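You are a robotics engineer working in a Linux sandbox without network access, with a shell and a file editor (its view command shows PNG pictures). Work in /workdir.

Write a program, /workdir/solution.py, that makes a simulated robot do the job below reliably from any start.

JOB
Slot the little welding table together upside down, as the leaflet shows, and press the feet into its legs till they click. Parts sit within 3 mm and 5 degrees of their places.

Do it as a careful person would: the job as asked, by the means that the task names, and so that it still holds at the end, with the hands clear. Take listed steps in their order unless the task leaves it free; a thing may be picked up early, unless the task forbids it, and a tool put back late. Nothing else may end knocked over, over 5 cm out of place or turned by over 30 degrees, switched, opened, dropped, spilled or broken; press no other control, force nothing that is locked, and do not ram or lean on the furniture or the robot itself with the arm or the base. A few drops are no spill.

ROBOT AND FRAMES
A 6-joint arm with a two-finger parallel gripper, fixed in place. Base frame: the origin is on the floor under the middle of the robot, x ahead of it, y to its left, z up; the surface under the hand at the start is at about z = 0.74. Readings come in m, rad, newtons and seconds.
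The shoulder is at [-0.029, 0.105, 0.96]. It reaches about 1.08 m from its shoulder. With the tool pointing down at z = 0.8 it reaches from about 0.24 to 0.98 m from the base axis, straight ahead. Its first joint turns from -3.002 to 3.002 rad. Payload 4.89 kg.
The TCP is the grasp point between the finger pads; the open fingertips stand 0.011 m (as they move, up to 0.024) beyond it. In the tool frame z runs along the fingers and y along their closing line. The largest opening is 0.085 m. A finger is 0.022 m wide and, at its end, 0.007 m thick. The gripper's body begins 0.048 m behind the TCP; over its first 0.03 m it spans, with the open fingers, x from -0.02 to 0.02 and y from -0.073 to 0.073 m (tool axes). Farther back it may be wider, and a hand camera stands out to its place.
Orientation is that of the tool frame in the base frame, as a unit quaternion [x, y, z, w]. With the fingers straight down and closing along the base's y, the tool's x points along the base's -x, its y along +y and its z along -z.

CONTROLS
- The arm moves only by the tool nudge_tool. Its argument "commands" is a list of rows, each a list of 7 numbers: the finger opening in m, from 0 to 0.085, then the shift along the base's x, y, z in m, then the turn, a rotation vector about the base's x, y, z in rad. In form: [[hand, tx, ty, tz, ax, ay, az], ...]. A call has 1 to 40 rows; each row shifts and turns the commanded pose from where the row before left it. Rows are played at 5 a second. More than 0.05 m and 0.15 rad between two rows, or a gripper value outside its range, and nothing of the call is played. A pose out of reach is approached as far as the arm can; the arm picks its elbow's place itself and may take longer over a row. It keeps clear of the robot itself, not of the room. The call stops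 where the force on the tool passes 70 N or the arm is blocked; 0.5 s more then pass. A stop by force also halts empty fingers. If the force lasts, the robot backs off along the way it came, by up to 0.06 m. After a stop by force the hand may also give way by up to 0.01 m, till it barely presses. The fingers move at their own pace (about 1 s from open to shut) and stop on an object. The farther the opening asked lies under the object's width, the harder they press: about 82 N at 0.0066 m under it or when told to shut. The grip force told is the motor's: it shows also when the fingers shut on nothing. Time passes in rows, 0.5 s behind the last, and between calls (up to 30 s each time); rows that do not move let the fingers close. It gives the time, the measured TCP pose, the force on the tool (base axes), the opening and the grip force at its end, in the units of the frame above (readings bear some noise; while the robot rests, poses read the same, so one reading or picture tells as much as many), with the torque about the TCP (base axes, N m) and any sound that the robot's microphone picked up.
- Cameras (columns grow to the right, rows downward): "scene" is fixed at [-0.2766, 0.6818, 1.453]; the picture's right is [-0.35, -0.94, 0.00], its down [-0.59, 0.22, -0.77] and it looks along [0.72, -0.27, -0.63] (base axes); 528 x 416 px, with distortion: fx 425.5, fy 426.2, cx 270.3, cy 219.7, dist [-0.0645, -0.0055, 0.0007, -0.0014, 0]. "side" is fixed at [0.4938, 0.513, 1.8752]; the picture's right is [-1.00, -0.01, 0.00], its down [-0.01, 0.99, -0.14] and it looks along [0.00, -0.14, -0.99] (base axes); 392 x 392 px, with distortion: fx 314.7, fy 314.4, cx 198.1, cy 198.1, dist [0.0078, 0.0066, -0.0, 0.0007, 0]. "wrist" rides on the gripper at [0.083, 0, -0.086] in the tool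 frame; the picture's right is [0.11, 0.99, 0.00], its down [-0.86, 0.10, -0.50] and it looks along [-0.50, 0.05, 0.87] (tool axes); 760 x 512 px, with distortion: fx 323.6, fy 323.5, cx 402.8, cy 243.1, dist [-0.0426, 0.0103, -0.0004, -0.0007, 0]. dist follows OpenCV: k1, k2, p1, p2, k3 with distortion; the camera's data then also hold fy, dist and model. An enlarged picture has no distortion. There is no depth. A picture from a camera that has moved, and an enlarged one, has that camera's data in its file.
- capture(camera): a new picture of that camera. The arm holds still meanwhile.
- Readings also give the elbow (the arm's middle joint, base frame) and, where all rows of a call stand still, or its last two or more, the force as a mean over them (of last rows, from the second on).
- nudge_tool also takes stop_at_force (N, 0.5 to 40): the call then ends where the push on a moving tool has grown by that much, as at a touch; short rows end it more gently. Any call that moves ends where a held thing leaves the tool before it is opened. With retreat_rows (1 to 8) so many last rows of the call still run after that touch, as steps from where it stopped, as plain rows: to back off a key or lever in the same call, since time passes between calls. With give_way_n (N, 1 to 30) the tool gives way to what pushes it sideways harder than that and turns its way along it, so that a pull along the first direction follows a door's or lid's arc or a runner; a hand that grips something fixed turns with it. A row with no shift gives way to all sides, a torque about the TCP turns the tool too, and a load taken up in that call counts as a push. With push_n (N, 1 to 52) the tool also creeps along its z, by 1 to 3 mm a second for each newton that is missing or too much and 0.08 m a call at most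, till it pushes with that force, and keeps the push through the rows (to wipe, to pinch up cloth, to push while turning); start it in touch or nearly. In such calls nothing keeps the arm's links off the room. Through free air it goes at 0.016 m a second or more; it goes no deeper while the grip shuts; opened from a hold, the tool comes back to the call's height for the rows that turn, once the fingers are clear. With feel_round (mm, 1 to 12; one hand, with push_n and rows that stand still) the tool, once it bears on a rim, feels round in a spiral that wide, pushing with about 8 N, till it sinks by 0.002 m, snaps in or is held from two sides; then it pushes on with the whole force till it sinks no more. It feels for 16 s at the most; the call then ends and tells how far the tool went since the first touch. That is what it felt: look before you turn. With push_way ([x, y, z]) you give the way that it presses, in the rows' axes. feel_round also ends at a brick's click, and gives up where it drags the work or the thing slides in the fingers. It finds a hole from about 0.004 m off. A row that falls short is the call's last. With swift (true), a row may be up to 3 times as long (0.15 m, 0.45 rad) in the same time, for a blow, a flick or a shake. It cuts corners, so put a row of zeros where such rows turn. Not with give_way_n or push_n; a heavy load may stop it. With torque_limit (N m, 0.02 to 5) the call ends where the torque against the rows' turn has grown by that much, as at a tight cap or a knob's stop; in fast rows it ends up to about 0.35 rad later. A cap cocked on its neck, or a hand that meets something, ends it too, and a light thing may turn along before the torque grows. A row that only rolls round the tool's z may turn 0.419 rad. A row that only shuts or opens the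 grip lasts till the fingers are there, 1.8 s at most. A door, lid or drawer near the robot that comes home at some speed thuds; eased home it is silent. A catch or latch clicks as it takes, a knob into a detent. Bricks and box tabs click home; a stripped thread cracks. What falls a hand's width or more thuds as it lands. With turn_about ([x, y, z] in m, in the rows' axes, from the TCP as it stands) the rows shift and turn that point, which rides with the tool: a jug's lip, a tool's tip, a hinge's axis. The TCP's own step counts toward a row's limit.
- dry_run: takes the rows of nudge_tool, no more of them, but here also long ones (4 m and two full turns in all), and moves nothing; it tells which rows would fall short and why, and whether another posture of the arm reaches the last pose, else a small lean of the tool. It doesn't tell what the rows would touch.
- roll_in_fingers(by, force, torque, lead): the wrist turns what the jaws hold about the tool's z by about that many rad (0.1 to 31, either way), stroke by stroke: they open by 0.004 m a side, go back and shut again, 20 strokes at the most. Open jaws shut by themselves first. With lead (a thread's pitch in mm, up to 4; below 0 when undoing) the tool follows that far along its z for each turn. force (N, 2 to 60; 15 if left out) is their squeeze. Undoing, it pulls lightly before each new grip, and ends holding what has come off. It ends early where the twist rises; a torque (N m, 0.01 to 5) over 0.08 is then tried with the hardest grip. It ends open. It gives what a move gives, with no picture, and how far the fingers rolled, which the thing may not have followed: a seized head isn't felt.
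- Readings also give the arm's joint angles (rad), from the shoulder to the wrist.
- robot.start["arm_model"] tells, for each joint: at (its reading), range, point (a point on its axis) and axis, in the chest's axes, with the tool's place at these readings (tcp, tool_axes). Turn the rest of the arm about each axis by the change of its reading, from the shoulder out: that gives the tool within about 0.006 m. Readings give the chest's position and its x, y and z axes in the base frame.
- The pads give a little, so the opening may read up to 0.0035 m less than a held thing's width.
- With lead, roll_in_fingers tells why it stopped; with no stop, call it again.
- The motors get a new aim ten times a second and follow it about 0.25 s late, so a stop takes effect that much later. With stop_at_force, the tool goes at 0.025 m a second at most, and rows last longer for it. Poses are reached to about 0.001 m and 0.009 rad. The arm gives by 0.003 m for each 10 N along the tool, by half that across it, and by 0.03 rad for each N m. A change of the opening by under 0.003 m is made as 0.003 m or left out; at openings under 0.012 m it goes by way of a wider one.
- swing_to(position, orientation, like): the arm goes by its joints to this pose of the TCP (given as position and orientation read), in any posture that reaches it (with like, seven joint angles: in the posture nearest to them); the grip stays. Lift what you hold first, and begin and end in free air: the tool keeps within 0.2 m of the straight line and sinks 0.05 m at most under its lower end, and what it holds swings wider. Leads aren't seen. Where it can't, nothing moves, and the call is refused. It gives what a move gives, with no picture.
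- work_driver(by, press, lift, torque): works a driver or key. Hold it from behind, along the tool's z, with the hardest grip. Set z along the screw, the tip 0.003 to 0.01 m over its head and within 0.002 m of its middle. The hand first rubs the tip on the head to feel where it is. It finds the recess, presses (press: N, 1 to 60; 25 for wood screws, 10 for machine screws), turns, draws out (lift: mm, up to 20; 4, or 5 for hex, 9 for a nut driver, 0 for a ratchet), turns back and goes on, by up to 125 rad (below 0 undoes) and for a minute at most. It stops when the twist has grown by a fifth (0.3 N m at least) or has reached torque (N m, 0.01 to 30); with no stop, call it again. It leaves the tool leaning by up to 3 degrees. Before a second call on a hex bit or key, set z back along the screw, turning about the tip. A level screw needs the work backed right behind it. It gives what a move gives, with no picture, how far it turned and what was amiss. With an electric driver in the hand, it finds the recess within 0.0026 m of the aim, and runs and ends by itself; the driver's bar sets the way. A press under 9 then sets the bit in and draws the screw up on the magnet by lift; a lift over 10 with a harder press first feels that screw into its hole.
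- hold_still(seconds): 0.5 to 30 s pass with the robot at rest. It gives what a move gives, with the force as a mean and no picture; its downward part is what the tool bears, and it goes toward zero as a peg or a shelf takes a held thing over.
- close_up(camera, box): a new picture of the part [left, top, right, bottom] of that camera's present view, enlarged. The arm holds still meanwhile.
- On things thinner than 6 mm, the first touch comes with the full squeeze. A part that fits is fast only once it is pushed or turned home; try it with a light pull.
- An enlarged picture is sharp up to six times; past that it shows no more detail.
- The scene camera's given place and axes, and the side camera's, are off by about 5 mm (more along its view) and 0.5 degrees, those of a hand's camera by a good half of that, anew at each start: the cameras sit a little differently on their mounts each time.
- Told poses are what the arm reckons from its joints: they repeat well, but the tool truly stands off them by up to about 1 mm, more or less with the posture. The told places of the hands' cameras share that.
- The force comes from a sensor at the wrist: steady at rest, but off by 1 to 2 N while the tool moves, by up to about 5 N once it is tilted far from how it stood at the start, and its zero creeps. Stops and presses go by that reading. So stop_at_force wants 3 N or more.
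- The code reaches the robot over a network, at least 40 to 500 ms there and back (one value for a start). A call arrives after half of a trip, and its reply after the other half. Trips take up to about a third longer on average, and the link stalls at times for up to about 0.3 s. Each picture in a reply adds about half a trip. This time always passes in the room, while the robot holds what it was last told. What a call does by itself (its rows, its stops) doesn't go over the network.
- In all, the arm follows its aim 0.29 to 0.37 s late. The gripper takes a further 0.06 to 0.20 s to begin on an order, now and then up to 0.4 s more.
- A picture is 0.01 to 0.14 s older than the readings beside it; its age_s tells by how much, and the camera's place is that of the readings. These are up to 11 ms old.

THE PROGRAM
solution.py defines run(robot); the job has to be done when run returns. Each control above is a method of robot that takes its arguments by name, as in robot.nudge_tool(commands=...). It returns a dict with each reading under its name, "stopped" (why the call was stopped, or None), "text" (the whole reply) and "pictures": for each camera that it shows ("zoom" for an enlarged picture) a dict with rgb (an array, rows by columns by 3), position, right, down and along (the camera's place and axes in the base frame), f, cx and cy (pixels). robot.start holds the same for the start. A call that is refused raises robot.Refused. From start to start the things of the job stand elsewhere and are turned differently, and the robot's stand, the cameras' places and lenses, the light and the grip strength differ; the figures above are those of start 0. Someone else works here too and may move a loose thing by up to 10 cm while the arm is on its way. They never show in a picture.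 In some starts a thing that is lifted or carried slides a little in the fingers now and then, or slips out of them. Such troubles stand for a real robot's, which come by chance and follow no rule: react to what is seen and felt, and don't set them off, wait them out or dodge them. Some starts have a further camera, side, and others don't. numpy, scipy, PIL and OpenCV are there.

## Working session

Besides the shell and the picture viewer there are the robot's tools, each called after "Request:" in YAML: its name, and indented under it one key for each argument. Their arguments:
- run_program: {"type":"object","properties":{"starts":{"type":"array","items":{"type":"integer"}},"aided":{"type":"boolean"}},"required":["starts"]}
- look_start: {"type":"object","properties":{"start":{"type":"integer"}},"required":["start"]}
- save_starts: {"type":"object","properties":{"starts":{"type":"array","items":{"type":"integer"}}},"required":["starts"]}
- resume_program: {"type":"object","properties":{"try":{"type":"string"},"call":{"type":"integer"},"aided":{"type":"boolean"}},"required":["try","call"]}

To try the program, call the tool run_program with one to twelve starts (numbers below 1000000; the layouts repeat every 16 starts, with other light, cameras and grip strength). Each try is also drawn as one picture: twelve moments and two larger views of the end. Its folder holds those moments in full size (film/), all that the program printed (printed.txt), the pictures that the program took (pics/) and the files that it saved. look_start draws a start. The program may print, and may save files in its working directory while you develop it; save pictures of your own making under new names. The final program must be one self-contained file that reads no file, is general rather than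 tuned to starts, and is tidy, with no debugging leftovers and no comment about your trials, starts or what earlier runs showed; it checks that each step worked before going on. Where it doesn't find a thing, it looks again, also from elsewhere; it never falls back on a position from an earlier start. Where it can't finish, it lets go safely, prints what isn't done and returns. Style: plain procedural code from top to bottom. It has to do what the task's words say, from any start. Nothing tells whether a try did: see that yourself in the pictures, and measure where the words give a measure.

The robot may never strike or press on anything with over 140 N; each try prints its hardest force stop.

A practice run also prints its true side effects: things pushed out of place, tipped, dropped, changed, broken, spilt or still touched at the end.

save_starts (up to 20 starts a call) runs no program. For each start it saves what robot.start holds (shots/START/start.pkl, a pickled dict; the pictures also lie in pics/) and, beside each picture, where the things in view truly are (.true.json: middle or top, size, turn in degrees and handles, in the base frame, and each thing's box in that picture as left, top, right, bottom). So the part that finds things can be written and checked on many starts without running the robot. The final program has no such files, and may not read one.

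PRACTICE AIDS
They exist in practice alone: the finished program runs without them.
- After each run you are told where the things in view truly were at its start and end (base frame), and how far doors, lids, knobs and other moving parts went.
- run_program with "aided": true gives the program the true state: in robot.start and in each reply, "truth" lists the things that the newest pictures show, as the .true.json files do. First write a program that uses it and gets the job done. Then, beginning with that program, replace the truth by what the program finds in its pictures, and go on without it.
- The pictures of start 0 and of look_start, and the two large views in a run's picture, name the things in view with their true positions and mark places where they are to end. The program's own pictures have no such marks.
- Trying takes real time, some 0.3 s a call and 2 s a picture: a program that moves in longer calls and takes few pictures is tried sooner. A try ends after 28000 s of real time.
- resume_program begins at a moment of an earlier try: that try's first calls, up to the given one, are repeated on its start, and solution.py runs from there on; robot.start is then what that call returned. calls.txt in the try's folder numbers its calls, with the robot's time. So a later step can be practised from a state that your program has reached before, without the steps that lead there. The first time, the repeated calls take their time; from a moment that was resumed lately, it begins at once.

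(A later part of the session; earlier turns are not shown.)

```bash
cd /workdir; cat dev/p1.py
```

```text
"""Slot the little welding table together upside down and press its feet home.

The order is the leaflet's: long ribs into the plate, cross ribs into the long
ribs, legs into the corner pockets, feet into the legs.  Parts are found by
fitting their edges to pictures of the wrist camera, which is first calibrated
on the plate.  Poses are 4 x 4 matrices in the base frame.  A part's frame lies
in the middle of its top face, with z up and x along its length.
"""
from functools import cache
from itertools import product
from types import SimpleNamespace

import cv2
import numpy as np
from scipy import fft
from scipy.optimize import least_squares
from scipy.spatial.transform import Rotation

MM = 0.001
UP = np.array([0.0, 0.0, 1.0])
ROUGH_BENCH_HEIGHT = 0.74
WIDE_OPEN = 0.085
FINGER_PLAY = 0.011
RIB_HEIGHT = 0.032
COMB_DEPTH = 0.023
UNFIT = -99


class Trouble(Exception):
    """A step could not be done."""


# ---------------------------------------------------------------- geometry

def pose(shift=(0, 0, 0), turn=(0, 0, 0)):
    frame = np.eye(4)
    frame[:3, :3] = cv2.Rodrigues(np.array(turn, float))[0]
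    frame[:3, 3] = shift
    return frame


def spin(angle):
    return pose(turn=(0, 0, angle))


def apply(frame, points):
    return np.asarray(points) @ frame[:3, :3].T + frame[:3, 3]


def inverse(frame):
    return np.linalg.inv(frame)


def unit(vector):
    return vector / np.maximum(np.linalg.norm(vector, axis=-1, keepdims=True), 1e-12)


def raised(frame, height):
    return pose(UP * height) @ frame


def turned_about(frame, point, turn):
    return pose(point, turn) @ pose(-np.asarray(point)) @ frame


def turn_between(start, end):
    return Rotation.from_matrix(end[:3, :3] @ start[:3, :3].T).as_rotvec()


def distance(one, other):
    return np.linalg.norm(one[:3, 3] - other[:3, 3])


def blend(start, end, share):
    shift = (end[:3, 3] - start[:3, 3]) * share
    return pose(shift) @ turned_about(start, start[:3, 3], turn_between(start, end) * share)


def heading(vector):
    return np.arctan2(vector[1], vector[0])


def wrap(angle, period=2 * np.pi):
    return (angle + period / 2) % period - period / 2


def frame_from_axes(origin, axes):
    return pose(origin, Rotation.from_matrix(np.array(axes).T).as_rotvec())


def corners(box):
    return np.array([[x, y, z] for x in box[0] for y in box[1] for z in box[2]])


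# ---------------------------------------------------------------- shapes
# Sizes are the kit's proportions in mm; its true scale is measured on the plate.
# An edge piece holds its two ends and the normals of the two faces that meet there.

def edge(start, end, pieces, normals=(UP, 0 * UP), trim=0.06):
    stops = np.linspace(trim, 1 - trim, pieces + 1)[:, None]
    points = (np.array(start) * (1 - stops) + np.array(end) * stops) * MM
    return [[a, b, *normals] for a, b in zip(points[:-1], points[1:])]


def moved_edges(frame, edges, scale=1.0):
    return np.hstack([apply(frame, edges[:, :2] * scale), edges[:, 2:] @ frame[:3, :3].T])


def rectangle(left, right, near, far, piece):
    ring = np.array([(left, near, 0), (right, near, 0), (right, far, 0), (left, far, 0)])
    edges = []
    for start, end in zip(ring, np.roll(ring, -1, 0)):
        length = np.linalg.norm(end - start)
        edges += edge(start, end, max(1, round(length / piece)), trim=min(0.15, 2 / length))
    return edges


def circle(centre, radius, pieces, slopes=((0, 1), (0, 0))):
    edges = []
    for angle in np.arange(pieces) * 2 * np.pi / pieces:
        out = spin(angle)[:3, 0]
        middle, half = centre + radius * out, np.cross(UP, out) * radius * 0.08
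        edges += edge(middle - half, middle + half, 1, [a * out + b * UP for a, b in slopes], 0)
    return edges


def cylinder(radius, top, bottom):
    edges = []
    for angle in np.arange(24) * np.pi / 12:
        rim, faces = radius * spin(angle)[:3, 0], [spin(angle + d)[:3, 0] for d in (-0.131, 0.131)]
        edges += edge(rim + top * UP, rim + bottom * UP, 2, faces)
    return edges


def plate_edges():
    edges = rectangle(-122, 122, -92, 92, 18)
    for x, y in product((-50, 0, 50), (-25, 25)):
        edges += circle((x, y, 0), 7.9, 12)
    return edges


def slot_edges():
    return sum((rectangle(x - 10.2, x + 10.2, y - 2.2, y + 2.2, 7)
                for x, y in product((-45, 45), (-76, -46, 46, 76))), [])


def rib_edges(stretches):
    """The stretches of a rib's top face; their short ends are repeated to give them weight."""
    edges = sum((rectangle(left, right, -2, 2, 9) for left, right in stretches), [])
    ends = [piece for piece in edges if abs(piece[0][0] - piece[1][0]) < 1e-6]
    return edges + ends * (12 // len(ends))


def notch(x, mouth, inward):
    return [(x - 4.3, mouth), (x - 2.3, mouth + 3 * inward), (x - 2.3, -16),
            (x + 2.3, -16), (x + 2.3, mouth + 3 * inward), (x + 4.3, mouth)]


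def rib_body(half):
    """All edges of a rib, from the right half of its profile, taken clockwise."""
    ring = np.insert(np.vstack([half, np.flipud(half) * (-1, 1)]), 1, 0, axis=1)
    edges, across = [], np.array([0, 1.0, 0])
    for start, end in zip(ring, np.roll(ring, -1, 0)):
        length, out = np.linalg.norm(end - start), unit(np.cross(end - start, across))
        for face in (across, -across):
            edges += edge(start + 2 * face, end + 2 * face, round(length / 9), (out, face))
    return edges


def leg_edges():
    edges = rectangle(-10.5, 10.5, -10.5, 10.5, 5)
    edges += [[start - 0.11 * UP, end - 0.11 * UP, -UP, 0 * UP] for start, end, _, _ in edges]
    for angle in np.arange(4) * np.pi / 2:
        out, side = spin(angle)[:3, :2].T
        start, end = 12.5 * out - 10 * side, 12.5 * out + 10 * side
        edges += edge(start, end, 4, (UP, out))
        edges += edge(start - 109.5 * UP, end - 109.5 * UP, 3, (-UP, out))
        for bend in np.radians([0, 22.5, 45, 67.5, 90]):
            top = 10 * (out + side) + 2.5 * spin(angle + bend)[:3, 0]
            faces = [spin(angle + np.clip(bend + d, 0, np.pi / 2))[:3, 0] for d in (-0.2, 0.2)]
            edges += edge(top, top - 110 * UP, 8, faces)
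    return edges


def foot_edges():
    bevel = (0.77, 0.64)
    edges = circle((0, 0, 0), 12, 24, ((0, 1), bevel))
    edges += circle((0, 0, -3), 14.45, 24, (bevel, (1, 0)))
    edges += circle((0, 0, -14), 14.45, 24, ((1, 0), (0, -1)))
    edges += circle((0, 0, -23), 8.8, 16, ((0.3, -0.95), (0, 0)))
    return edges + cylinder(14.45, -3, -14)


def foot_body():
    """The outline of a foot from any side.  Its profile's corners are split into fine facets."""
    profile = np.array([(0, 0), (12, 0), (14.45, -3), (14.45, -14), (10.3, -14), (10.3, -21), (8.8, -23), (0, -23)])
    slopes = -heading(np.diff(profile, axis=0).T) % (2 * np.pi)
    edges = circle((0, 0, -21), 10.3, 8, ((0, -1), (0, 0)))
    for (radius, z), start, end in zip(profile[1:], slopes, slopes[1:]):
        stops = np.linspace(start, end, max(0, int((end - start) / 0.44) + 2))
        for pair in zip(stops, stops[1:]):
            faces = [(np.sin(slope), np.cos(slope)) for slope in pair]
            edges += circle((0, 0, z), radius, 24 if radius > 11 else 8, faces)
    return edges + cylinder(14.45, -3, -14) + cylinder(10.3, -15, -21)


def shape(name, edges, size, symmetry, top, grip=(0, 0), depth=0, tilt=0.0, sweep=0.0, body=None, likeness=0.72):
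    """A kind of part.

    top: height of its top face over the bench while it is loose.
    grip: depth of the gripped spot under its top, and of the fingertips beyond that spot.
    depth: how far it goes into its seat.
    tilt, sweep: how it is tipped and slid to find a seat that has no lead-in.
    body: the edges to go by once it has left its first place or is built on.
    likeness: the match with the pictures that leaves no doubt about a fallen one.
    """
    box = np.array([[-size[0] / 2, size[0] / 2], [-size[1] / 2, size[1] / 2], [-size[2], 0]])
    return SimpleNamespace(name=name, edges=np.array(edges), box=box * MM, width=size[1] * MM,
                           symmetry=symmetry, top=top * MM, grip=np.array(grip) * MM,
                           depth=depth * MM, tilt=tilt, sweep=sweep * MM,
                           body=np.array(body or edges), likeness=likeness)


LONG_RIB_TOP = [(-116, -110.3), (-101.7, -80.3), (-71.7, 71.7), (80.3, 101.7), (110.3, 116)]
LONG_RIB_SIDE = notch(76, 0, -1) + notch(106, 0, -1) + [
    (116, 0), (118, -3), (118, -32), (55, -32), (55, -39.5), (35, -39.5), (35, -32)]
CROSS_RIB_SIDE = [(88, 0), (88, -29), (86, -32)] + notch(76, -32, 1)[::-1] + notch(46, -32, 1)[::-1]

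PLATE = shape("plate", plate_edges() + slot_edges(), (244, 184, 8), 2, 8, body=plate_edges())
LONG_RIB = shape("long rib", rib_edges(LONG_RIB_TOP), (236, 4, 39.5), 2, 45, (11, 11), 7.5, 0.2, 1.8,
                 body=rib_body(LONG_RIB_SIDE))
CROSS_RIB = shape("cross rib", rib_edges([(-88, 88)]), (176, 4, 32), 2, 45, (11, 11), 32,
                  body=rib_body(CROSS_RIB_SIDE))
LEG = shape("leg", leg_edges(), (25, 25, 110), 4, 110, (18, 14), 32, 0.09, 3.5, likeness=0.62)
FOOT = shape("foot", foot_edges(), (29, 29, 23), 24, 23, (8.5, 5.5), 9, body=foot_body(), likeness=0.62)
KINDS = (LONG_RIB, CROSS_RIB, LEG, FOOT)


def is_rib(kind):
    return kind is LONG_RIB or kind is CROSS_RIB


def fingertip_reach(opening):
    """How far the fingertips stand beyond the TCP; they swing back as they open."""
    return np.sqrt(0.057 ** 2 - (opening / 2 - 0.005) ** 2) - 0.0325


def hand_boxes(opening):
    """The hand in the tool frame: fingers and their links, then body and cameras."""
    gap, tip = opening / 2 / MM, fingertip_reach(opening) / MM
    finger = [[(-11, 11), (gap, gap + 7), (tip - 38, tip)],
              [(-8, 8), (gap + 7, gap + 13.5), (tip - 44, tip - 6)],
              [(-19, 19), (gap, gap + 32), (tip - 62, tip - 42)],
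              [(-19, 19), (gap / 2, 50 + gap / 2), (-60, tip - 62)],
              [(-19, 19), (0, 63 + gap / 4), (-95, -55)]]
    mirrored = [[x, (-y[1], -y[0]), z] for x, y, z in finger]
    body = [[(-38, 38), (-38, 38), (-200, -95)],
            [(58, 102), (-22, 22), (-125, -78)],
            [(-58, -33), (-14, 14), (-125, -83)]]
    return np.array(finger + mirrored + body) * MM


# ---------------------------------------------------------------- the arm

def camera_frame(picture):
    return frame_from_axes(picture["position"], [picture[k] for k in ("right", "down", "along")])


def connect(robot):
    """Collect the arm's measures and its present state."""
    start, model = robot.start, robot.start["arm_model"]
    chest = frame_from_axes(start["chest position"], start["chest axes"])
    tool = chest @ frame_from_axes(model["tcp"], model["tool_axes"])
    points, hinge = apply(chest, model["point"]), chest[:3, :3] @ model["axis"][1]
    span = [np.linalg.norm(np.cross(points[b] - points[a], hinge)) for a, b in ((1, 3), (3, 4))]
    wrist = apply(inverse(tool), points[5])
    camera = start["pictures"]["wrist"]
    return SimpleNamespace(
        robot=robot, reading=start, aim=tool, opening=WIDE_OPEN, camera=camera, heard="",
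        mount=inverse(tool) @ camera_frame(camera), mount_error=np.eye(4),
        shoulder=points[0], upper=span[0], fore=span[1], aside=(points[5] - points[0]) @ hinge,
        wrist_link=np.hypot(*wrist[:2]), hand_length=-wrist[2],
        roll_limit=model["range"][6][1] - 0.06)


def measured(arm):
    return pose(arm.reading["position"], Rotation.from_quat(arm.reading["orientation"]).as_rotvec())


def outward(arm, point):
    return unit((point - arm.shoulder) * [1, 1, 0])


def posture(arm, tool):
    """For a tool pose: the reach to spare, the last joint's angle and points along the arm."""
    wrist = tool[:3, 3] - arm.hand_length * tool[:3, 2] - arm.shoulder
    swing = heading(wrist) - np.arcsin(min(1, arm.aside / np.hypot(*wrist[:2])))
    hinge = spin(swing)[:3, 1]
    back = unit(np.cross(hinge, tool[:3, 2]))
    knuckle = wrist + arm.wrist_link * back
    end = knuckle - arm.aside * hinge
    length = np.linalg.norm(end)
    along = (length ** 2 + arm.upper ** 2 - arm.fore ** 2) / (2 * length)
    rise = np.sqrt(max(arm.upper ** 2 - along ** 2, 0))
    elbow = (along * end + rise * np.cross(end, hinge)) / length
    roll = np.arctan2(-back @ tool[:3, 1], back @ tool[:3, 0])
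    links = [np.linspace(a, b, 8) for a, b in ((wrist, knuckle), (knuckle, end), (end, elbow))]
    return arm.upper + arm.fore - length - 0.008, roll, np.vstack(links) + arm.shoulder


def reachable(arm, tool):
    spare, roll, _ = posture(arm, tool)
    return 0 < spare < 0.55 and abs(roll) < arm.roll_limit


def leaned(arm, tool, angle):
    """The tool turned about its TCP so that the fingers point away from the robot."""
    return turned_about(tool, tool[:3, 3], np.cross(outward(arm, tool[:3, 3]), UP) * angle)


def within_reach(arm, tool):
    for angle in np.arange(0, 0.9, 0.02):
        if posture(arm, leaned(arm, tool, angle))[0] > 0.005:
            break
    return leaned(arm, tool, angle)


def fingers_down(point, yaw):
    return pose(point, (0, 0, yaw)) @ pose(turn=(np.pi, 0, 0))


def move(arm, goals, step=0.045, rest=0, **options):
    """Go straight from goal to goal.  Tells whether the arm got through without a stop."""
    path = [arm.aim]
    for goal in goals:
        start = path[-1]
        rows = max(distance(start, goal) / step, np.linalg.norm(turn_between(start, goal)) / 0.14)
        path += [blend(start, goal, share) for share in np.linspace(0, 1, int(rows) + 2)[1:]]
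    path += [path[-1]] * rest
    for first in range(0, len(path) - 1, 40):
        part = path[first:first + 41]
        rows = [[arm.opening, *(b[:3, 3] - a[:3, 3]), *turn_between(a, b)]
                for a, b in zip(part[:-1], part[1:])]
        arm.reading = arm.robot.nudge_tool(commands=np.round(rows, 7).tolist(), **options)
        arm.aim = part[-1]
        arm.heard += str(arm.reading.get("heard", ""))
        if arm.reading["stopped"]:
            here = measured(arm)
            line = [blend(a, b, share) for a, b in zip(part[:-1], part[1:])
                    for share in np.linspace(0, 1, int(distance(a, b) / 0.0002) + 2)]
            arm.aim = min(line, key=lambda on: distance(on, here)
                          + 0.02 * np.abs(on - here)[:3, :3].max())
            return False
    return True


def glide(arm, goals, step=0.045):
    """Move through free air, where the readings also correct the record of the aim."""
    done = move(arm, goals, step, rest=2)
    if done:
        here = measured(arm)
        astray = distance(arm.aim, here) > 0.003 or np.abs(arm.aim - here)[:3, :3].max() > 0.025
        arm.aim = blend(arm.aim, here, 1 if astray else 0.2)
        if astray:
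            done = move(arm, goals[-1:], rest=2)
    return done


def route(arm, goal, height, bulge):
    """Up, round the robot in a bulging arc without overwinding the wrist, and down."""
    ends = []
    for tool in (arm.aim, goal):
        top = within_reach(arm, raised(tool, max(0, height - tool[2, 3])))
< truncated lines 374-389 >
    return climbs[0] + way + climbs[1][::-1] + [goal]


# ---------------------------------------------------------------- pictures

def project(lens, frame, points):
    """Pixels of points in the base frame, for a camera at this frame."""
    local = (np.asarray(points) - frame[:3, 3]) @ frame[:3, :3]
    flat = local[..., :2] / np.maximum(local[..., 2:], 0.005)
    if lens.get("dist") is not None:
        k1, k2, p1, p2, k3 = lens["dist"]
        square = np.minimum((flat ** 2).sum(-1, keepdims=True), 3.5)
        radial = 1 + square * (k1 + square * (k2 + square * k3))
        flat = flat * (radial + 2 * (flat @ [p2, p1])[..., None]) + square * [p2, p1]
    return flat * [lens["f"], lens.get("fy", lens["f"])] + [lens["cx"], lens["cy"]]


def paint(mask, view, points):
    pixels = np.clip(project(view.lens, view.frame, points), -5000, 5000)
    cv2.fillConvexPoly(mask, cv2.convexHull(np.round(pixels).astype(np.int32)), 1)


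def make_view(arm, picture):
    told = camera_frame(picture)
    view = SimpleNamespace(
        lens=picture, told=told, frame=told @ arm.mount_error, tool=told @ inverse(arm.mount),
        image=cv2.GaussianBlur(picture["rgb"].astype(np.float32), (0, 0), 0.7))
    hand = np.zeros(view.image.shape[:2], np.uint8)
    for box in hand_boxes(arm.reading["grip_width"])[:10]:
        paint(hand, view, apply(view.tool, corners(box)))
    hand[[0, -1]] = hand[:, [0, -1]] = 1
    view.free = 1 - cv2.dilate(hand, np.ones((7, 7))).astype(np.float32)
    return view


def photograph(arm, points=None):
    """A picture of the wrist camera, enlarged on the given points."""
    if points is None:
        return make_view(arm, arm.robot.capture(camera="wrist")["pictures"]["wrist"])
    size = np.array(arm.camera["rgb"].shape[1::-1])
    pixels = project(arm.camera, measured(arm) @ arm.mount @ arm.mount_error, points)
    low, high = np.clip(pixels.min(0), 0, size), np.clip(pixels.max(0), 0, size)
    half = size / 2 * np.clip(((high - low) / size).max(), 0.2, 0.9)
    middle = np.clip((low + high) / 2, half, size - half)
    box = [int(round(value)) for value in (*(middle - half), *(middle + half))]
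    return make_view(arm, arm.robot.close_up(camera="wrist", box=box)["pictures"]["zoom"])


def disc(centre, radius):
    return np.array([centre + radius * spin(angle)[:3, 0] for angle in np.arange(0, 6.2, 0.39)])


def sample(image, pixels, method=cv2.INTER_LINEAR):
    flat = pixels.reshape(len(pixels), -1, 2).astype(np.float32)
    return cv2.remap(image, flat, None, method).reshape(pixels.shape[:-1] + image.shape[2:])


def ground_grid(centre, radius, cell):
    steps = np.arange(-radius, radius, cell)
    x, y = np.meshgrid(steps, steps)
    return np.dstack([x, y, 0 * x]) + centre


def edge_image(image, blur):
    """Edges as complex numbers: their doubled direction, and a strength of up to 1."""
    rows, columns = np.gradient(cv2.GaussianBlur(np.log(image + 15), (0, 0), blur), axis=(0, 1))
    doubled = ((columns + 1j * rows) ** 2).mean(2)
    return doubled / (np.abs(doubled) + (0.024 / blur) ** 2)


def edge_field(views, grid):
    """The edges that the views show on a grid of points."""
    total, count = 0, 0
    for view in views:
        pixels = project(view.lens, view.frame, grid)
        weight = cv2.erode(sample(view.free, pixels, cv2.INTER_NEAREST), np.ones((5, 5)))
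        total = total + weight * edge_image(sample(view.image, pixels), 0.8)
        count = count + (weight > 0)
    return (total / np.maximum(count, 1)).astype(np.complex64)


def match_outline(views, edges, scale, centre, radius, yaws, cell, count):
    """The level poses near centre at which the edges of a top face match best."""
    grid = ground_grid(centre, radius, cell)
    side = len(grid)
    size = fft.next_fast_len(side + int(np.abs(edges[:, :2, :2]).max() * 1.5 / cell))
    spectrum = fft.fft2(edge_field(views, grid), (size, size))
    best, best_yaw = np.zeros((side, side), np.float32), np.zeros((side, side))
    for yaw in yaws:
        ends = apply(spin(yaw), edges[:, :2]) * scale / cell
        cells = np.round(-ends.mean(1)).astype(int) % size
        kernel = np.zeros((size, size), np.complex64)
        np.add.at(kernel, (cells[:, 1], cells[:, 0]), -np.exp(-2j * heading((ends[:, 1] - ends[:, 0]).T)))
        score = fft.ifft2(spectrum * fft.fft2(kernel)).real[:side, :side] / len(edges)
        best_yaw[score > best] = yaw
        best = np.maximum(best, score)
    peaks = np.argwhere((best == cv2.dilate(best, np.ones((9, 9)))) & (best > 0.15))
    peaks = sorted(map(tuple, peaks), key=lambda at: -best[at])[:count]
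    return [(best[at], pose(grid[at], UP * best_yaw[at])) for at in peaks]


def in_sight(edges, cameras):
    """Which edge pieces show from these places, given in the part's frame."""
    normals = edges[:, 2:]
    facing = np.tensordot(cameras, normals, (-1, -1)) > (normals * edges[:, :1]).sum(2)
    rounded = (normals[:, 0] * normals[:, 1]).sum(1) > 0.9
    return np.where(rounded, facing[..., 0] != facing[..., 1], facing.any(-1))


def find_edges(view, edges, frame, scale, reach):
    """Look across each edge piece in sight, up to reach (m), for an edge in the picture."""
    ends = apply(frame, edges[:, :2] * scale)
    sight = view.frame[:3, 3] - ends.mean(1)
    pixels = project(view.lens, view.frame, ends)
    shown = in_sight(edges, apply(inverse(frame), view.frame[:3, 3]) / scale)
    shown &= (sample(view.free, pixels) > 0.99).all(1)
    if not shown.any():
        return None
    middle, along = pixels[shown].mean(1), pixels[shown, 1] - pixels[shown, 0]
    normal = unit(along[:, ::-1] * [-1, 1])
    density = view.lens["f"] / np.linalg.norm(sight[shown], axis=1).mean()
    span = np.clip(np.ceil(max(reach, 0.0005) * density), 2, 60)
    offsets = np.arange(-span - 1, span + 1.1, 0.5)
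    comb = (middle[:, None, None] + along[:, None, None] * np.linspace(-0.5, 0.5, 7)[:, None, None]
            + normal[:, None, None] * offsets[:, None])
    profile = sample(view.image, comb, cv2.INTER_CUBIC).mean(1)
    slope = np.linalg.norm(profile[:, 2:] - profile[:, :-2], axis=2)
    before, here, after = slope[:, :-2], slope[:, 1:-1], slope[:, 2:]
    contrast = here / (profile[:, 2:-2].mean(2) + 30)
    peak = (here >= before) & (here > after) & (contrast > 0.03)
    peak &= sample(view.free, comb[:, 3, 2:-2]) > 0.99
    merit = peak * np.sqrt(contrast) * np.exp(-(offsets[2:-2] / span) ** 2)
    at = np.arange(len(middle)), merit.argmax(1)
    bend = np.minimum(before[at] - 2 * here[at] + after[at], -1e-6)
    offset = offsets[2:-2][at[1]] + 0.25 * (before[at] - after[at]) / bend
    found = merit[at] > 0
    return SimpleNamespace(view=view, points=edges[shown, :2].mean(1)[found], normal=normal[found],
                           pixels=(middle + normal * offset[:, None])[found], span=span,
                           shown=shown, matched=found & (np.abs(offset) < span / 2))


def edge_errors(hits, camera, frame, scale):
    """How far the found edges lie from the model's, with stray ones played down."""
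    pixels = project(hits.view.lens, camera, apply(frame, hits.points * scale))
    error = ((pixels - hits.pixels) * hits.normal).sum(1) / (0.25 * hits.span)
    return np.sign(error) * np.sqrt(np.log1p(error ** 2))


def support(edges, seen):
    """The share of matched edges; for a long part that of its sides or its ends, whichever is lower."""
    lengthwise = np.abs(edges[:, 1] - edges[:, 0]).argmax(1) == 0
    lengthwise &= np.ptp(edges[:, :2, 0]) > 0.08
    shares = []
    for group in np.unique(lengthwise):
        matched = [match for hits in seen for match in hits.matched[lengthwise[hits.shown] == group]]
        shares.append(sum(matched) / max(len(matched), 2))
    return min(shares)


def fit_pose(views, edges, frame, scale, spread, reaches):
    """Fit a part's pose to the pictures.  Gives it and the share of its edges that match.

    spread tells how far it may be off: along and about its own three axes.
    """
    def placed(values):
        return frame @ pose(*(values * spread).reshape(2, 3))

    def look(reach):
        found = [find_edges(view, edges, placed(change), scale, reach) for view in views]
        return [hits for hits in found if hits]

    def errors(values):
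        return np.concatenate([edge_errors(hits, hits.view.frame, placed(values), scale)
                               for hits in seen] + [values])

    change = np.zeros(6)
    for reach in reaches:
        seen = look(reach)
        change = least_squares(errors, change, max_nfev=12).x
    return placed(change), support(edges, look(0))


# ---------------------------------------------------------------- keeping clear

def lattice(box, spacing):
    axes = [np.linspace(low, high, int((high - low) / spacing) + 2) for low, high in box]
    points = corners(axes)
    return points[np.isclose(points[:, :, None], box).any((1, 2))]


@cache
def hand_balls(opening):
    """Balls (x, y, z, radius) that cover the hand, with a margin round all but the fingers."""
    balls = []
    for box in hand_boxes(opening):
        spacing, radius = (0.006, 0) if box[2, 1] > 0 else (0.015, 0.005)
        balls.append(np.insert(lattice(box, spacing), 3, radius, axis=1))
    return np.vstack(balls)


def boxes_of(bench, parts):
    return [(part.frame, part.kind.box * bench.scale) for part in parts]


def obstacles(bench, *without):
    parts = [part for part in bench.loose + bench.placed if all(part is not other for other in without)]
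    return boxes_of(bench, parts) + [(bench.plate, PLATE.box * bench.scale)] + bench.leaflet + bench.racks


def gaps(points, boxes):
    """How far each point lies from the nearest of the boxes."""
    nearest, columns = np.ones(len(points)), np.vstack([points.T, np.ones(len(points))])
    for frame, box in boxes:
        local = inverse(frame)[:3] @ columns
        outside = local - np.clip(local, box[:, :1], box[:, 1:])
        nearest = np.minimum(nearest, (outside * outside).sum(0))
    return np.sqrt(nearest)


def clearance(arm, bench, tool, balls, boxes):
    """The room left round the hand and the arm at a tool pose."""
    links = posture(arm, tool)[2]
    points = np.vstack([apply(tool, balls[:, :3]), links])
    radii = np.r_[balls[:, 3], np.full(len(links), 0.07)]
    return (np.minimum(gaps(points, boxes), points[:, 2] - bench.height) - radii).min()


def travel(arm, bench, goal, held=None):
    """Go to a pose over all that is in the way.  A part is carried low and gently."""
    balls, boxes = hand_balls(arm.opening), obstacles(bench)
    if held:
        load = apply(held.frame, lattice(held.kind.box * bench.scale, 0.015))
        balls = np.vstack([balls, np.insert(load, 3, 0, axis=1)])
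    lowest = bench.height + (0.045 if held else 0.145) + balls[:, 2].max()
    for height, bulge in product(lowest + np.arange(0, 0.3, 0.015), (0, 0.025, -0.025, 0.05, -0.05)):
        way = route(arm, goal, height, bulge)
        high = [tool for tool in way if tool[2, 3] > height - MM]
        high += [blend(a, b, 0.5) for a, b in zip(high, high[1:])]
        if all(clearance(arm, bench, tool, balls, boxes) > 0.016 for tool in high):
            break
    if held: log('carry',held.kind.name,max(height,goal[2,3])-bench.height,bulge)
    return glide(arm, way, 0.022 if held else 0.045)


def viewpoint(arm, bench, target, away, roll=0.0, slant=0.0):
    """A tool pose from which the camera sees the target past the fingers."""
    ray, balls = pose(turn=(0, -0.17, 0))[:3, 2], hand_balls(arm.opening)
    upright = fingers_down(target, heading(-outward(arm, target)) - roll)
    for lean in np.arange(slant, 1.2, 0.05):
        for length in np.arange(away, 0.8, 0.02):
            tool = leaned(arm, upright, lean) @ pose(-arm.mount[:3, 3] - ray * length)
            if (tool[2, 3] > bench.height + 0.19
                    and clearance(arm, bench, tool, balls, obstacles(bench)) > 0.03):
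                break
        if reachable(arm, tool):
            return tool
    return arm.aim


# ---------------------------------------------------------------- the plate

def calibrate(arm, bench, views, reaches):
    """Fit the plate's pose, the kit's scale and the wrist camera's mount to the pictures."""
    spread = np.array([0.02, 0.02, 0.01, 0.002, 0.002, 0.1, 0.05] + [0.004] * 3 + [0.006] * 3)
    level, scale = pose(bench.plate[:3, 3], UP * heading(bench.plate[:3, 0])), bench.scale

    def unpack(values):
        values = values * spread
        return level @ pose(values[:3], values[3:6]), scale + values[6], pose(values[7:10], values[10:])

    def errors(values):
        plate, size, mount = unpack(values)
        return np.concatenate([edge_errors(hits, hits.view.told @ mount, plate, size)
                               for hits in seen] + [2 * values])

    change = np.r_[np.zeros(7), arm.mount_error[:3, 3], turn_between(np.eye(4), arm.mount_error)] / spread
    for reach in reaches:
        seen = [find_edges(view, PLATE.edges, bench.plate, bench.scale, reach) for view in views]
        seen = [hits for hits in seen if hits]
        change = least_squares(errors, change, max_nfev=20).x
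        bench.plate, bench.scale, arm.mount_error = unpack(change)
        for view in views:
            view.frame = view.told @ arm.mount_error
    bench.height = bench.plate[2, 3] + PLATE.box[2, 0] * bench.scale
    return sum(hits.matched.sum() for hits in seen) / (len(PLATE.edges) * len(views))


def find_plate(arm, bench):
    """Search from where the scene camera points outwards, and calibrate on the plate."""
    scene = arm.robot.start["pictures"]["scene"]
    focus = scene["position"] + scene["along"] * (ROUGH_BENCH_HEIGHT - scene["position"][2]) / scene["along"][2]
    for swing in (0, 0.35, -0.35, 0.8, -0.8, 1.3, -1.3):
        bench.height, arm.mount_error = ROUGH_BENCH_HEIGHT, np.eye(4)
        centre = apply(spin(swing), focus) + 0.008 * UP
        travel(arm, bench, viewpoint(arm, bench, centre, 0.5))
        views = [photograph(arm)]
        matches = [(score, scale, frame) for scale in np.arange(0.86, 1.15, 0.02)
                   for score, frame in match_outline(views, PLATE.edges, scale, centre, 0.38,
                                                     np.arange(0, np.pi, 0.03), 0.0025, 1)]
        if not matches:
            continue
        _, bench.scale, bench.plate = max(matches, key=lambda match: match[0])
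        if calibrate(arm, bench, views, (0.006, 0.004, 0, 0)) < 0.35:
            continue
        for roll, slant in ((0, 0.45), (1.7, 0), (0, 0), (-1.7, 0)):
            travel(arm, bench, viewpoint(arm, bench, bench.plate[:3, 3], 0.28, roll, slant))
            views.append(photograph(arm, apply(bench.plate, corners(PLATE.box * bench.scale * 1.1))))
            matched = calibrate(arm, bench, views, (0.008, 0.005, 0.003, 0.002, 0, 0))
        if matched > 0.55:
            return views
    raise Trouble("the plate was not found")
```

```bash
cd /workdir; cat dev/p2.py
```

```text
# ---------------------------------------------------------------- finding the parts

def new_part(kind, frame, merit=1.0, fallen=False):
    """merit: how well it matched the pictures.  stuck_at: where it was pulled in vain."""
    return SimpleNamespace(kind=kind, frame=frame, merit=merit, fallen=fallen, stuck_at=[])


def best_of(parts):
    return max(parts, key=lambda part: part.merit)


def leaflet_sides(views, sheet):
    """How clearly two side edges show in the plane of the sheet, and where."""
    across, up = np.meshgrid(np.linspace(-0.26, 0.26, 261), np.arange(0.01, 0.22, 0.002))
    strength = edge_field(views, apply(sheet, np.dstack([0 * up, across, up]))).real.mean(0)
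    sides = [np.argmax(strength * (across[0] * sign > 0.16)) for sign in (-1, 1)]
    return strength[sides].sum(), across[0, sides]


def find_leaflet(arm, bench, views):
    """The box that the leaning leaflet fills, found by its lower edge behind the plate."""
    ahead = outward(arm, bench.plate[:3, 3])
    centre = np.r_[bench.plate[:2, 3], bench.height] + 0.19 * ahead
    line = np.array(edge((0, -200, 0), (0, 200, 0), 80, trim=0))
    yaws = heading(ahead) + np.arange(-0.6, 0.6, 0.01)
    for _, frame in match_outline(views, line, 1, centre, 0.42, yaws, 0.002, 100):
        if np.linalg.norm(frame[:3, 3] - centre) < 0.22:
            sheet = max((frame @ pose(turn=(0, lean, 0)) for lean in np.arange(0.3, 0.7, 0.02)),
                        key=lambda sheet: leaflet_sides(views, sheet)[0])
            sides = leaflet_sides(views, sheet)[1] + (-0.005, 0.005)
            return [(sheet, np.array([(-0.005, 0.02), sides, (0, 0.78 * np.ptp(sides))]))]
    return []


def colour_at(views, points):
    pixels = [project(view.lens, view.frame, points) for view in views]
    colours = np.vstack([sample(view.image, at)[sample(view.free, at) > 0.99]
                         for view, at in zip(views, pixels)])
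    return np.median(colours, axis=0) + 1 if len(colours) else np.ones(3)


def right_colour(bench, kind, colours):
    """Legs are redder than the plate, feet darker; ribs are bare metal."""
    colours = colours / bench.steel
    if kind is LEG:
        return colours[..., 0] > 1.35 * colours[..., 1]
    return colours.max(-1) < (0.75 if kind is FOOT else np.inf)


def refine(bench, views, kind, frame):
    if frame[2, 2] > 0.999:
        edges, spread = kind.edges, (0.003, 0.003, 0.001, 0, 0, 0.1)
    else:
        edges, spread = kind.body, (0.0004, 0.0004, 0.0004, 0.004, 0.004, 0.004)
    return fit_pose(views, edges, frame, bench.scale, np.array(spread), (0.003, 0.0015, 0))


def overlaps(bench, part, others, margin=0.005):
    half = 0.9 * max(part.kind.box[0, 1] - 0.015, 0)
    spine = apply(part.frame, np.linspace((-half, 0, -0.01), (half, 0, -0.01), 9))
    return gaps(spine, boxes_of(bench, others)).min() < margin


def find_parts(bench, views, kind, centre, radius, least, rise=0.0):
    """Loose parts of a kind that stand near centre and match at least so well, the best first."""
    centre = np.r_[centre[:2], bench.height + (kind.top + rise) * bench.scale]
    outline = kind.edges[(kind.edges[:, :2, 2] > -0.004).all(1)]
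    yaws = np.arange(0, 2 * np.pi / kind.symmetry, 0.0018 / kind.box[0, 1])
    candidates, parts = [], []
    for score, frame in match_outline(views, outline, bench.scale, centre, radius, yaws, 0.0012, 24):
        colour = colour_at(views, apply(frame, disc(0 * UP, 0.0115 * bench.scale)[:16:4]))
        if score > least - 0.2 and right_colour(bench, kind, colour):
            frame, matched = refine(bench, views, kind, frame)
            candidates.append(new_part(kind, frame, (score + matched) / 2, fallen=rise > 0))
    others = bench.placed + [part for part in bench.loose if part.kind is not kind]
    for part in sorted(candidates, key=lambda part: -part.merit):
        level = abs(part.frame[2, 3] - centre[2]) < 0.0035
        if part.merit > least and level and not overlaps(bench, part, parts + others):
            parts.append(part)
    return parts


def masked(bench, view, kind):
    """The view with other colours left out, and the leaflet and the known parts played down."""
    known = np.zeros(view.free.shape, np.uint8)
    for frame, box in boxes_of(bench, bench.loose + bench.placed) + bench.leaflet:
        paint(known, view, apply(frame, corners(box + (-MM, MM))))
    likely = cv2.morphologyEx(np.uint8(right_colour(bench, kind, view.image)), cv2.MORPH_OPEN, np.ones((7, 7)))
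    weight = cv2.dilate(likely, np.ones((11, 11))) * (1 - np.float32(0.4) * known)
    return SimpleNamespace(**{**vars(view), "free": view.free * weight})


def best_outline(views, fields, edges, frames):
    """Of many poses, the one whose edges fall best on those of the pictures, and its score."""
    scores = 0
    for view, field in zip(views, fields):
        owner, piece = np.nonzero(in_sight(edges, (inverse(frames) @ view.frame)[:, :3, 3]))
        ends = edges[piece, :2] @ frames[owner, :3, :3].swapaxes(1, 2) + frames[owner, None, :3, 3]
        pixels = project(view.lens, view.frame, ends)
        along = (pixels[:, 1] - pixels[:, 0]) @ (1, 1j) + 1e-9
        column, row = np.clip(pixels.mean(1) + 0.5, 0, np.flip(field.shape) - 1).astype(int).T
        agreement = -(field[row, column] * along.conj() / along).real
        total, length = (np.bincount(owner, np.abs(along) * share, len(frames)) for share in (agreement, 1))
        scores = scores + total / (length + 1) / len(views)
    return scores.max(), frames[scores.argmax()]


def jittered(frame, spread, random):
    changes = random.normal(size=(250, 6)) * spread * (random.random((250, 6)) < 0.5)
    frames = np.tile(np.eye(4), (251, 1, 1))
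    frames[1:, :3, :3], frames[1:, :3, 3] = Rotation.from_rotvec(changes[:, 3:]).as_matrix(), changes[:, :3]
    return frame @ frames


def lying_outlines(view, edges, centre, radius):
    """The level poses near centre, rolled anyhow about x, in which a part's outline matches best."""
    yaws, guesses = np.arange(0, np.pi, 0.003 / edges[:, :2, 0].max()), []
    for roll in np.arange(12) * np.pi / 6:
        rolled = moved_edges(pose(turn=(roll, 0, 0)), edges)
        outline = rolled[in_sight(rolled, 10 * UP) & (np.abs(unit(rolled[:, 1] - rolled[:, 0])[:, 2]) < 0.9)]
        guesses += [(score, frame @ pose(turn=(roll, 0, 0)))
                    for score, frame in match_outline([view], outline, 1, centre, radius, yaws, 0.0016, 8)]
    return [frame for _, frame in sorted(guesses, key=lambda guess: -guess[0])[:60]]


def find_fallen(bench, views, kind, centre, radius):
    """The best match for a part that lies anyhow near centre.

    Its outlines in the first view give guesses; the other views tell their height and slope.
    The best of them is then tried in all other attitudes.
    """
    def fitted(frames):
        score, frame = best_outline(views, fields, edges, np.array(frames))
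        for size in (1, 1, 0.5, 0.25):
            score, frame = best_outline(views, fields, edges, jittered(frame, size * spread, random))
        frame, matched = fit_pose(views, edges, frame, 1, spread, (0.002, 0.001, 0))
        spine = apply(frame, np.outer(np.linspace(-half, half, 9), (0.8, 0, 0)))
        possible = (apply(frame, edges[:, 0])[:, 2].min() > bench.height - 0.004
                    and np.median(gaps(spine, obstacles(bench))) > 0.0008)
        unlikely = is_rib(kind) and frame[2, 2] < -0.9
        return new_part(kind, frame @ laid, possible * (score + matched) / 2 - 0.06 * unlikely, fallen=True)

    laid = pose(turn=(0, np.pi / 2 * (kind is LEG), 0)) @ pose(-kind.box.mean(1) * bench.scale)
    edges, half = moved_edges(laid, kind.body, bench.scale), np.ptp(kind.box, axis=1).max() / 2
    spread = np.array([0.002 + 0.04 * half, 0.0025, 0.0025, 0.25, 0.003 / half, 0.003 / half])
    dips = np.arctan(np.linspace(-0.035, 0.035, 15) / max(half, 0.055))
    open_views = [masked(bench, view, kind) for view in views]
    fields = [edge_image(view.image, 1.5) * view.free for view in open_views]
    random, parts = np.random.default_rng(0), [new_part(kind, pose(centre), merit=0)]
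    for guess in lying_outlines(open_views[0], edges, centre, radius):
        ray, hinge = views[0].frame[:3, 3] - guess[:3, 3], np.cross(UP, guess[:3, 0])
        parts.append(fitted([pose(ray / ray[2] * rise) @ turned_about(guess, guess[:3, 3], hinge * dip)
                             for rise in np.arange(-0.018, 0.045, 0.004) for dip in dips]))
    best = best_of(parts)
    if best.merit > 0.4:
        parts += [fitted([best.frame @ inverse(laid) @ pose(turn=turn)])
                  for turn in Rotation.create_group("I").as_rotvec()]
    best = best_of(parts);log('FALLEN' if best.merit>.6 else 'fallen',best.merit,truth_near(kind,best.frame,bench))
    return best_of(parts)


def remember(bench, parts):
    bench.loose = [part for part in bench.loose if not overlaps(bench, part, parts)] + parts


def forget(bench, part):
    bench.loose = [other for other in bench.loose if other is not part]


def missing(bench, kind):
    return 4 - sum(part.kind is kind for part in bench.loose + bench.placed)


def look_around(arm, bench, turn):
    """Wide pictures of the bench on both sides of the plate, from other places at each turn."""
    ahead = outward(arm, bench.plate[:3, 3])
    aside, beyond = ((0.3, 0.03), (0.42, 0.18), (0.25, -0.12))[turn % 3]
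    views = []
    for side in (-1, 0, 1):
        target = bench.plate[:3, 3] + side * aside * np.cross(UP, ahead) + beyond * ahead
        travel(arm, bench, viewpoint(arm, bench, target, 0.5 if side else 0.42))
        views.append(photograph(arm))
    return views


def look_closely(arm, bench, target, sides):
    """Enlarged pictures of a place, from sides that are given by roll and slant."""
    views = []
    for roll, slant in sides:
        travel(arm, bench, viewpoint(arm, bench, target, 0.33, roll, slant))
        views.append(photograph(arm, disc(target, 0.18)))
    return views


def survey(arm, bench, kinds, turns):
    """Look over the whole bench for standing parts of these kinds."""
    for turn in range(turns):
        wide = look_around(arm, bench, turn)
        bench.leaflet = bench.leaflet or find_leaflet(arm, bench, wide)
        for kind in kinds:
            for guess in find_parts(bench, wide, kind, bench.plate[:3, 3], 0.7, 0.45)[:8]:
                if missing(bench, kind) > 0 and not overlaps(bench, guess, bench.loose):
                    views = look_closely(arm, bench, guess.frame[:3, 3], ((-0.5, 0.25), (0.5, 0)))
                    remember(bench, find_parts(bench, views, kind, guess.frame[:3, 3], 0.2, 0.7))
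        if all(missing(bench, kind) <= 0 for kind in kinds):
            break


def follow_plate(arm, bench):
    """The plate lies loose: see whether it has been pushed, with all that is on it."""
    centre, yaws = bench.plate[:3, 3], heading(bench.plate[:3, 0]) + np.arange(-0.6, 0.6, 0.01)
    views = look_closely(arm, bench, centre, ((-1.5, 0), (1.5, 0)))
    matches = match_outline(views, PLATE.edges, bench.scale, centre, 0.28, yaws, 0.0015, 5)
    spread = np.array([0.003, 0.003, 0, 0, 0, 0.03])
    frame, matched = max((fit_pose(views, PLATE.body, guess, bench.scale, spread, (0.003, 0.0015, 0))
                          for _, guess in [(1, bench.plate)] + matches), key=lambda fit: fit[1])
    outline = corners(PLATE.box)
    log('plate',matched,(inverse(bench.plate)@frame)[:3,3]*1000,np.abs(apply(frame, outline) - apply(bench.plate, outline)).max()*1000)
    if matched > 0.4 and np.abs(apply(frame, outline) - apply(bench.plate, outline)).max() > 0.0012:
        log('MOVED')
        for part in bench.placed:
            part.frame = frame @ inverse(bench.plate) @ part.frame
        bench.plate = frame


def middle_of(bench, part):
    return apply(part.frame, part.kind.box.mean(1) * bench.scale)


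def search_at(arm, bench, kind, place, level=0.02):
    """Look for a missing part near a place; a faint match off to the side gets a second look."""
    guesses = []
    while missing(bench, kind) > 0 and len(guesses) < 2:
        target = np.r_[place[:2], bench.height + level]
        views = look_closely(arm, bench, target, ((0, 0), (-1.5, 0.3), (1.5, -0.3)))
        for rise in (0, 0.007, 0.04)[:3 if kind is LEG else 1]:
            if missing(bench, kind) > 0:
                remember(bench, find_parts(bench, views, kind, target, 0.2, 0.76, rise))
        if missing(bench, kind) > 0:
            guesses.append(find_fallen(bench, views, kind, target, 0.2))
            place = middle_of(bench, guesses[-1])
            if guesses[-1].merit > kind.likeness:
                bench.loose.append(guesses[-1])
            if guesses[-1].merit < 0.5 or np.hypot(*(place - target)[:2]) < 0.04:
                break
    return guesses


def search(arm, bench, kind, place):
    """Find a part that was moved or has fallen: first where it was last, then farther off."""
    log('SEARCH',kind.name)
    guesses = search_at(arm, bench, kind, place)
    if kind is FOOT:
        guesses += search_at(arm, bench, kind, bench.plate[:3, 3], LEG.top * bench.scale + 0.01)
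    if missing(bench, kind) > 0:
        log('WIDER')
        survey(arm, bench, [kind], 1)
    for spot in disc(place, 0.2)[::3]:
        guesses += search_at(arm, bench, kind, spot)
    if missing(bench, kind) > 0:
        if best_of(guesses).merit > kind.likeness - 0.13:
            bench.loose.append(best_of(guesses))
        else:
            survey(arm, bench, [kind], 3)
```

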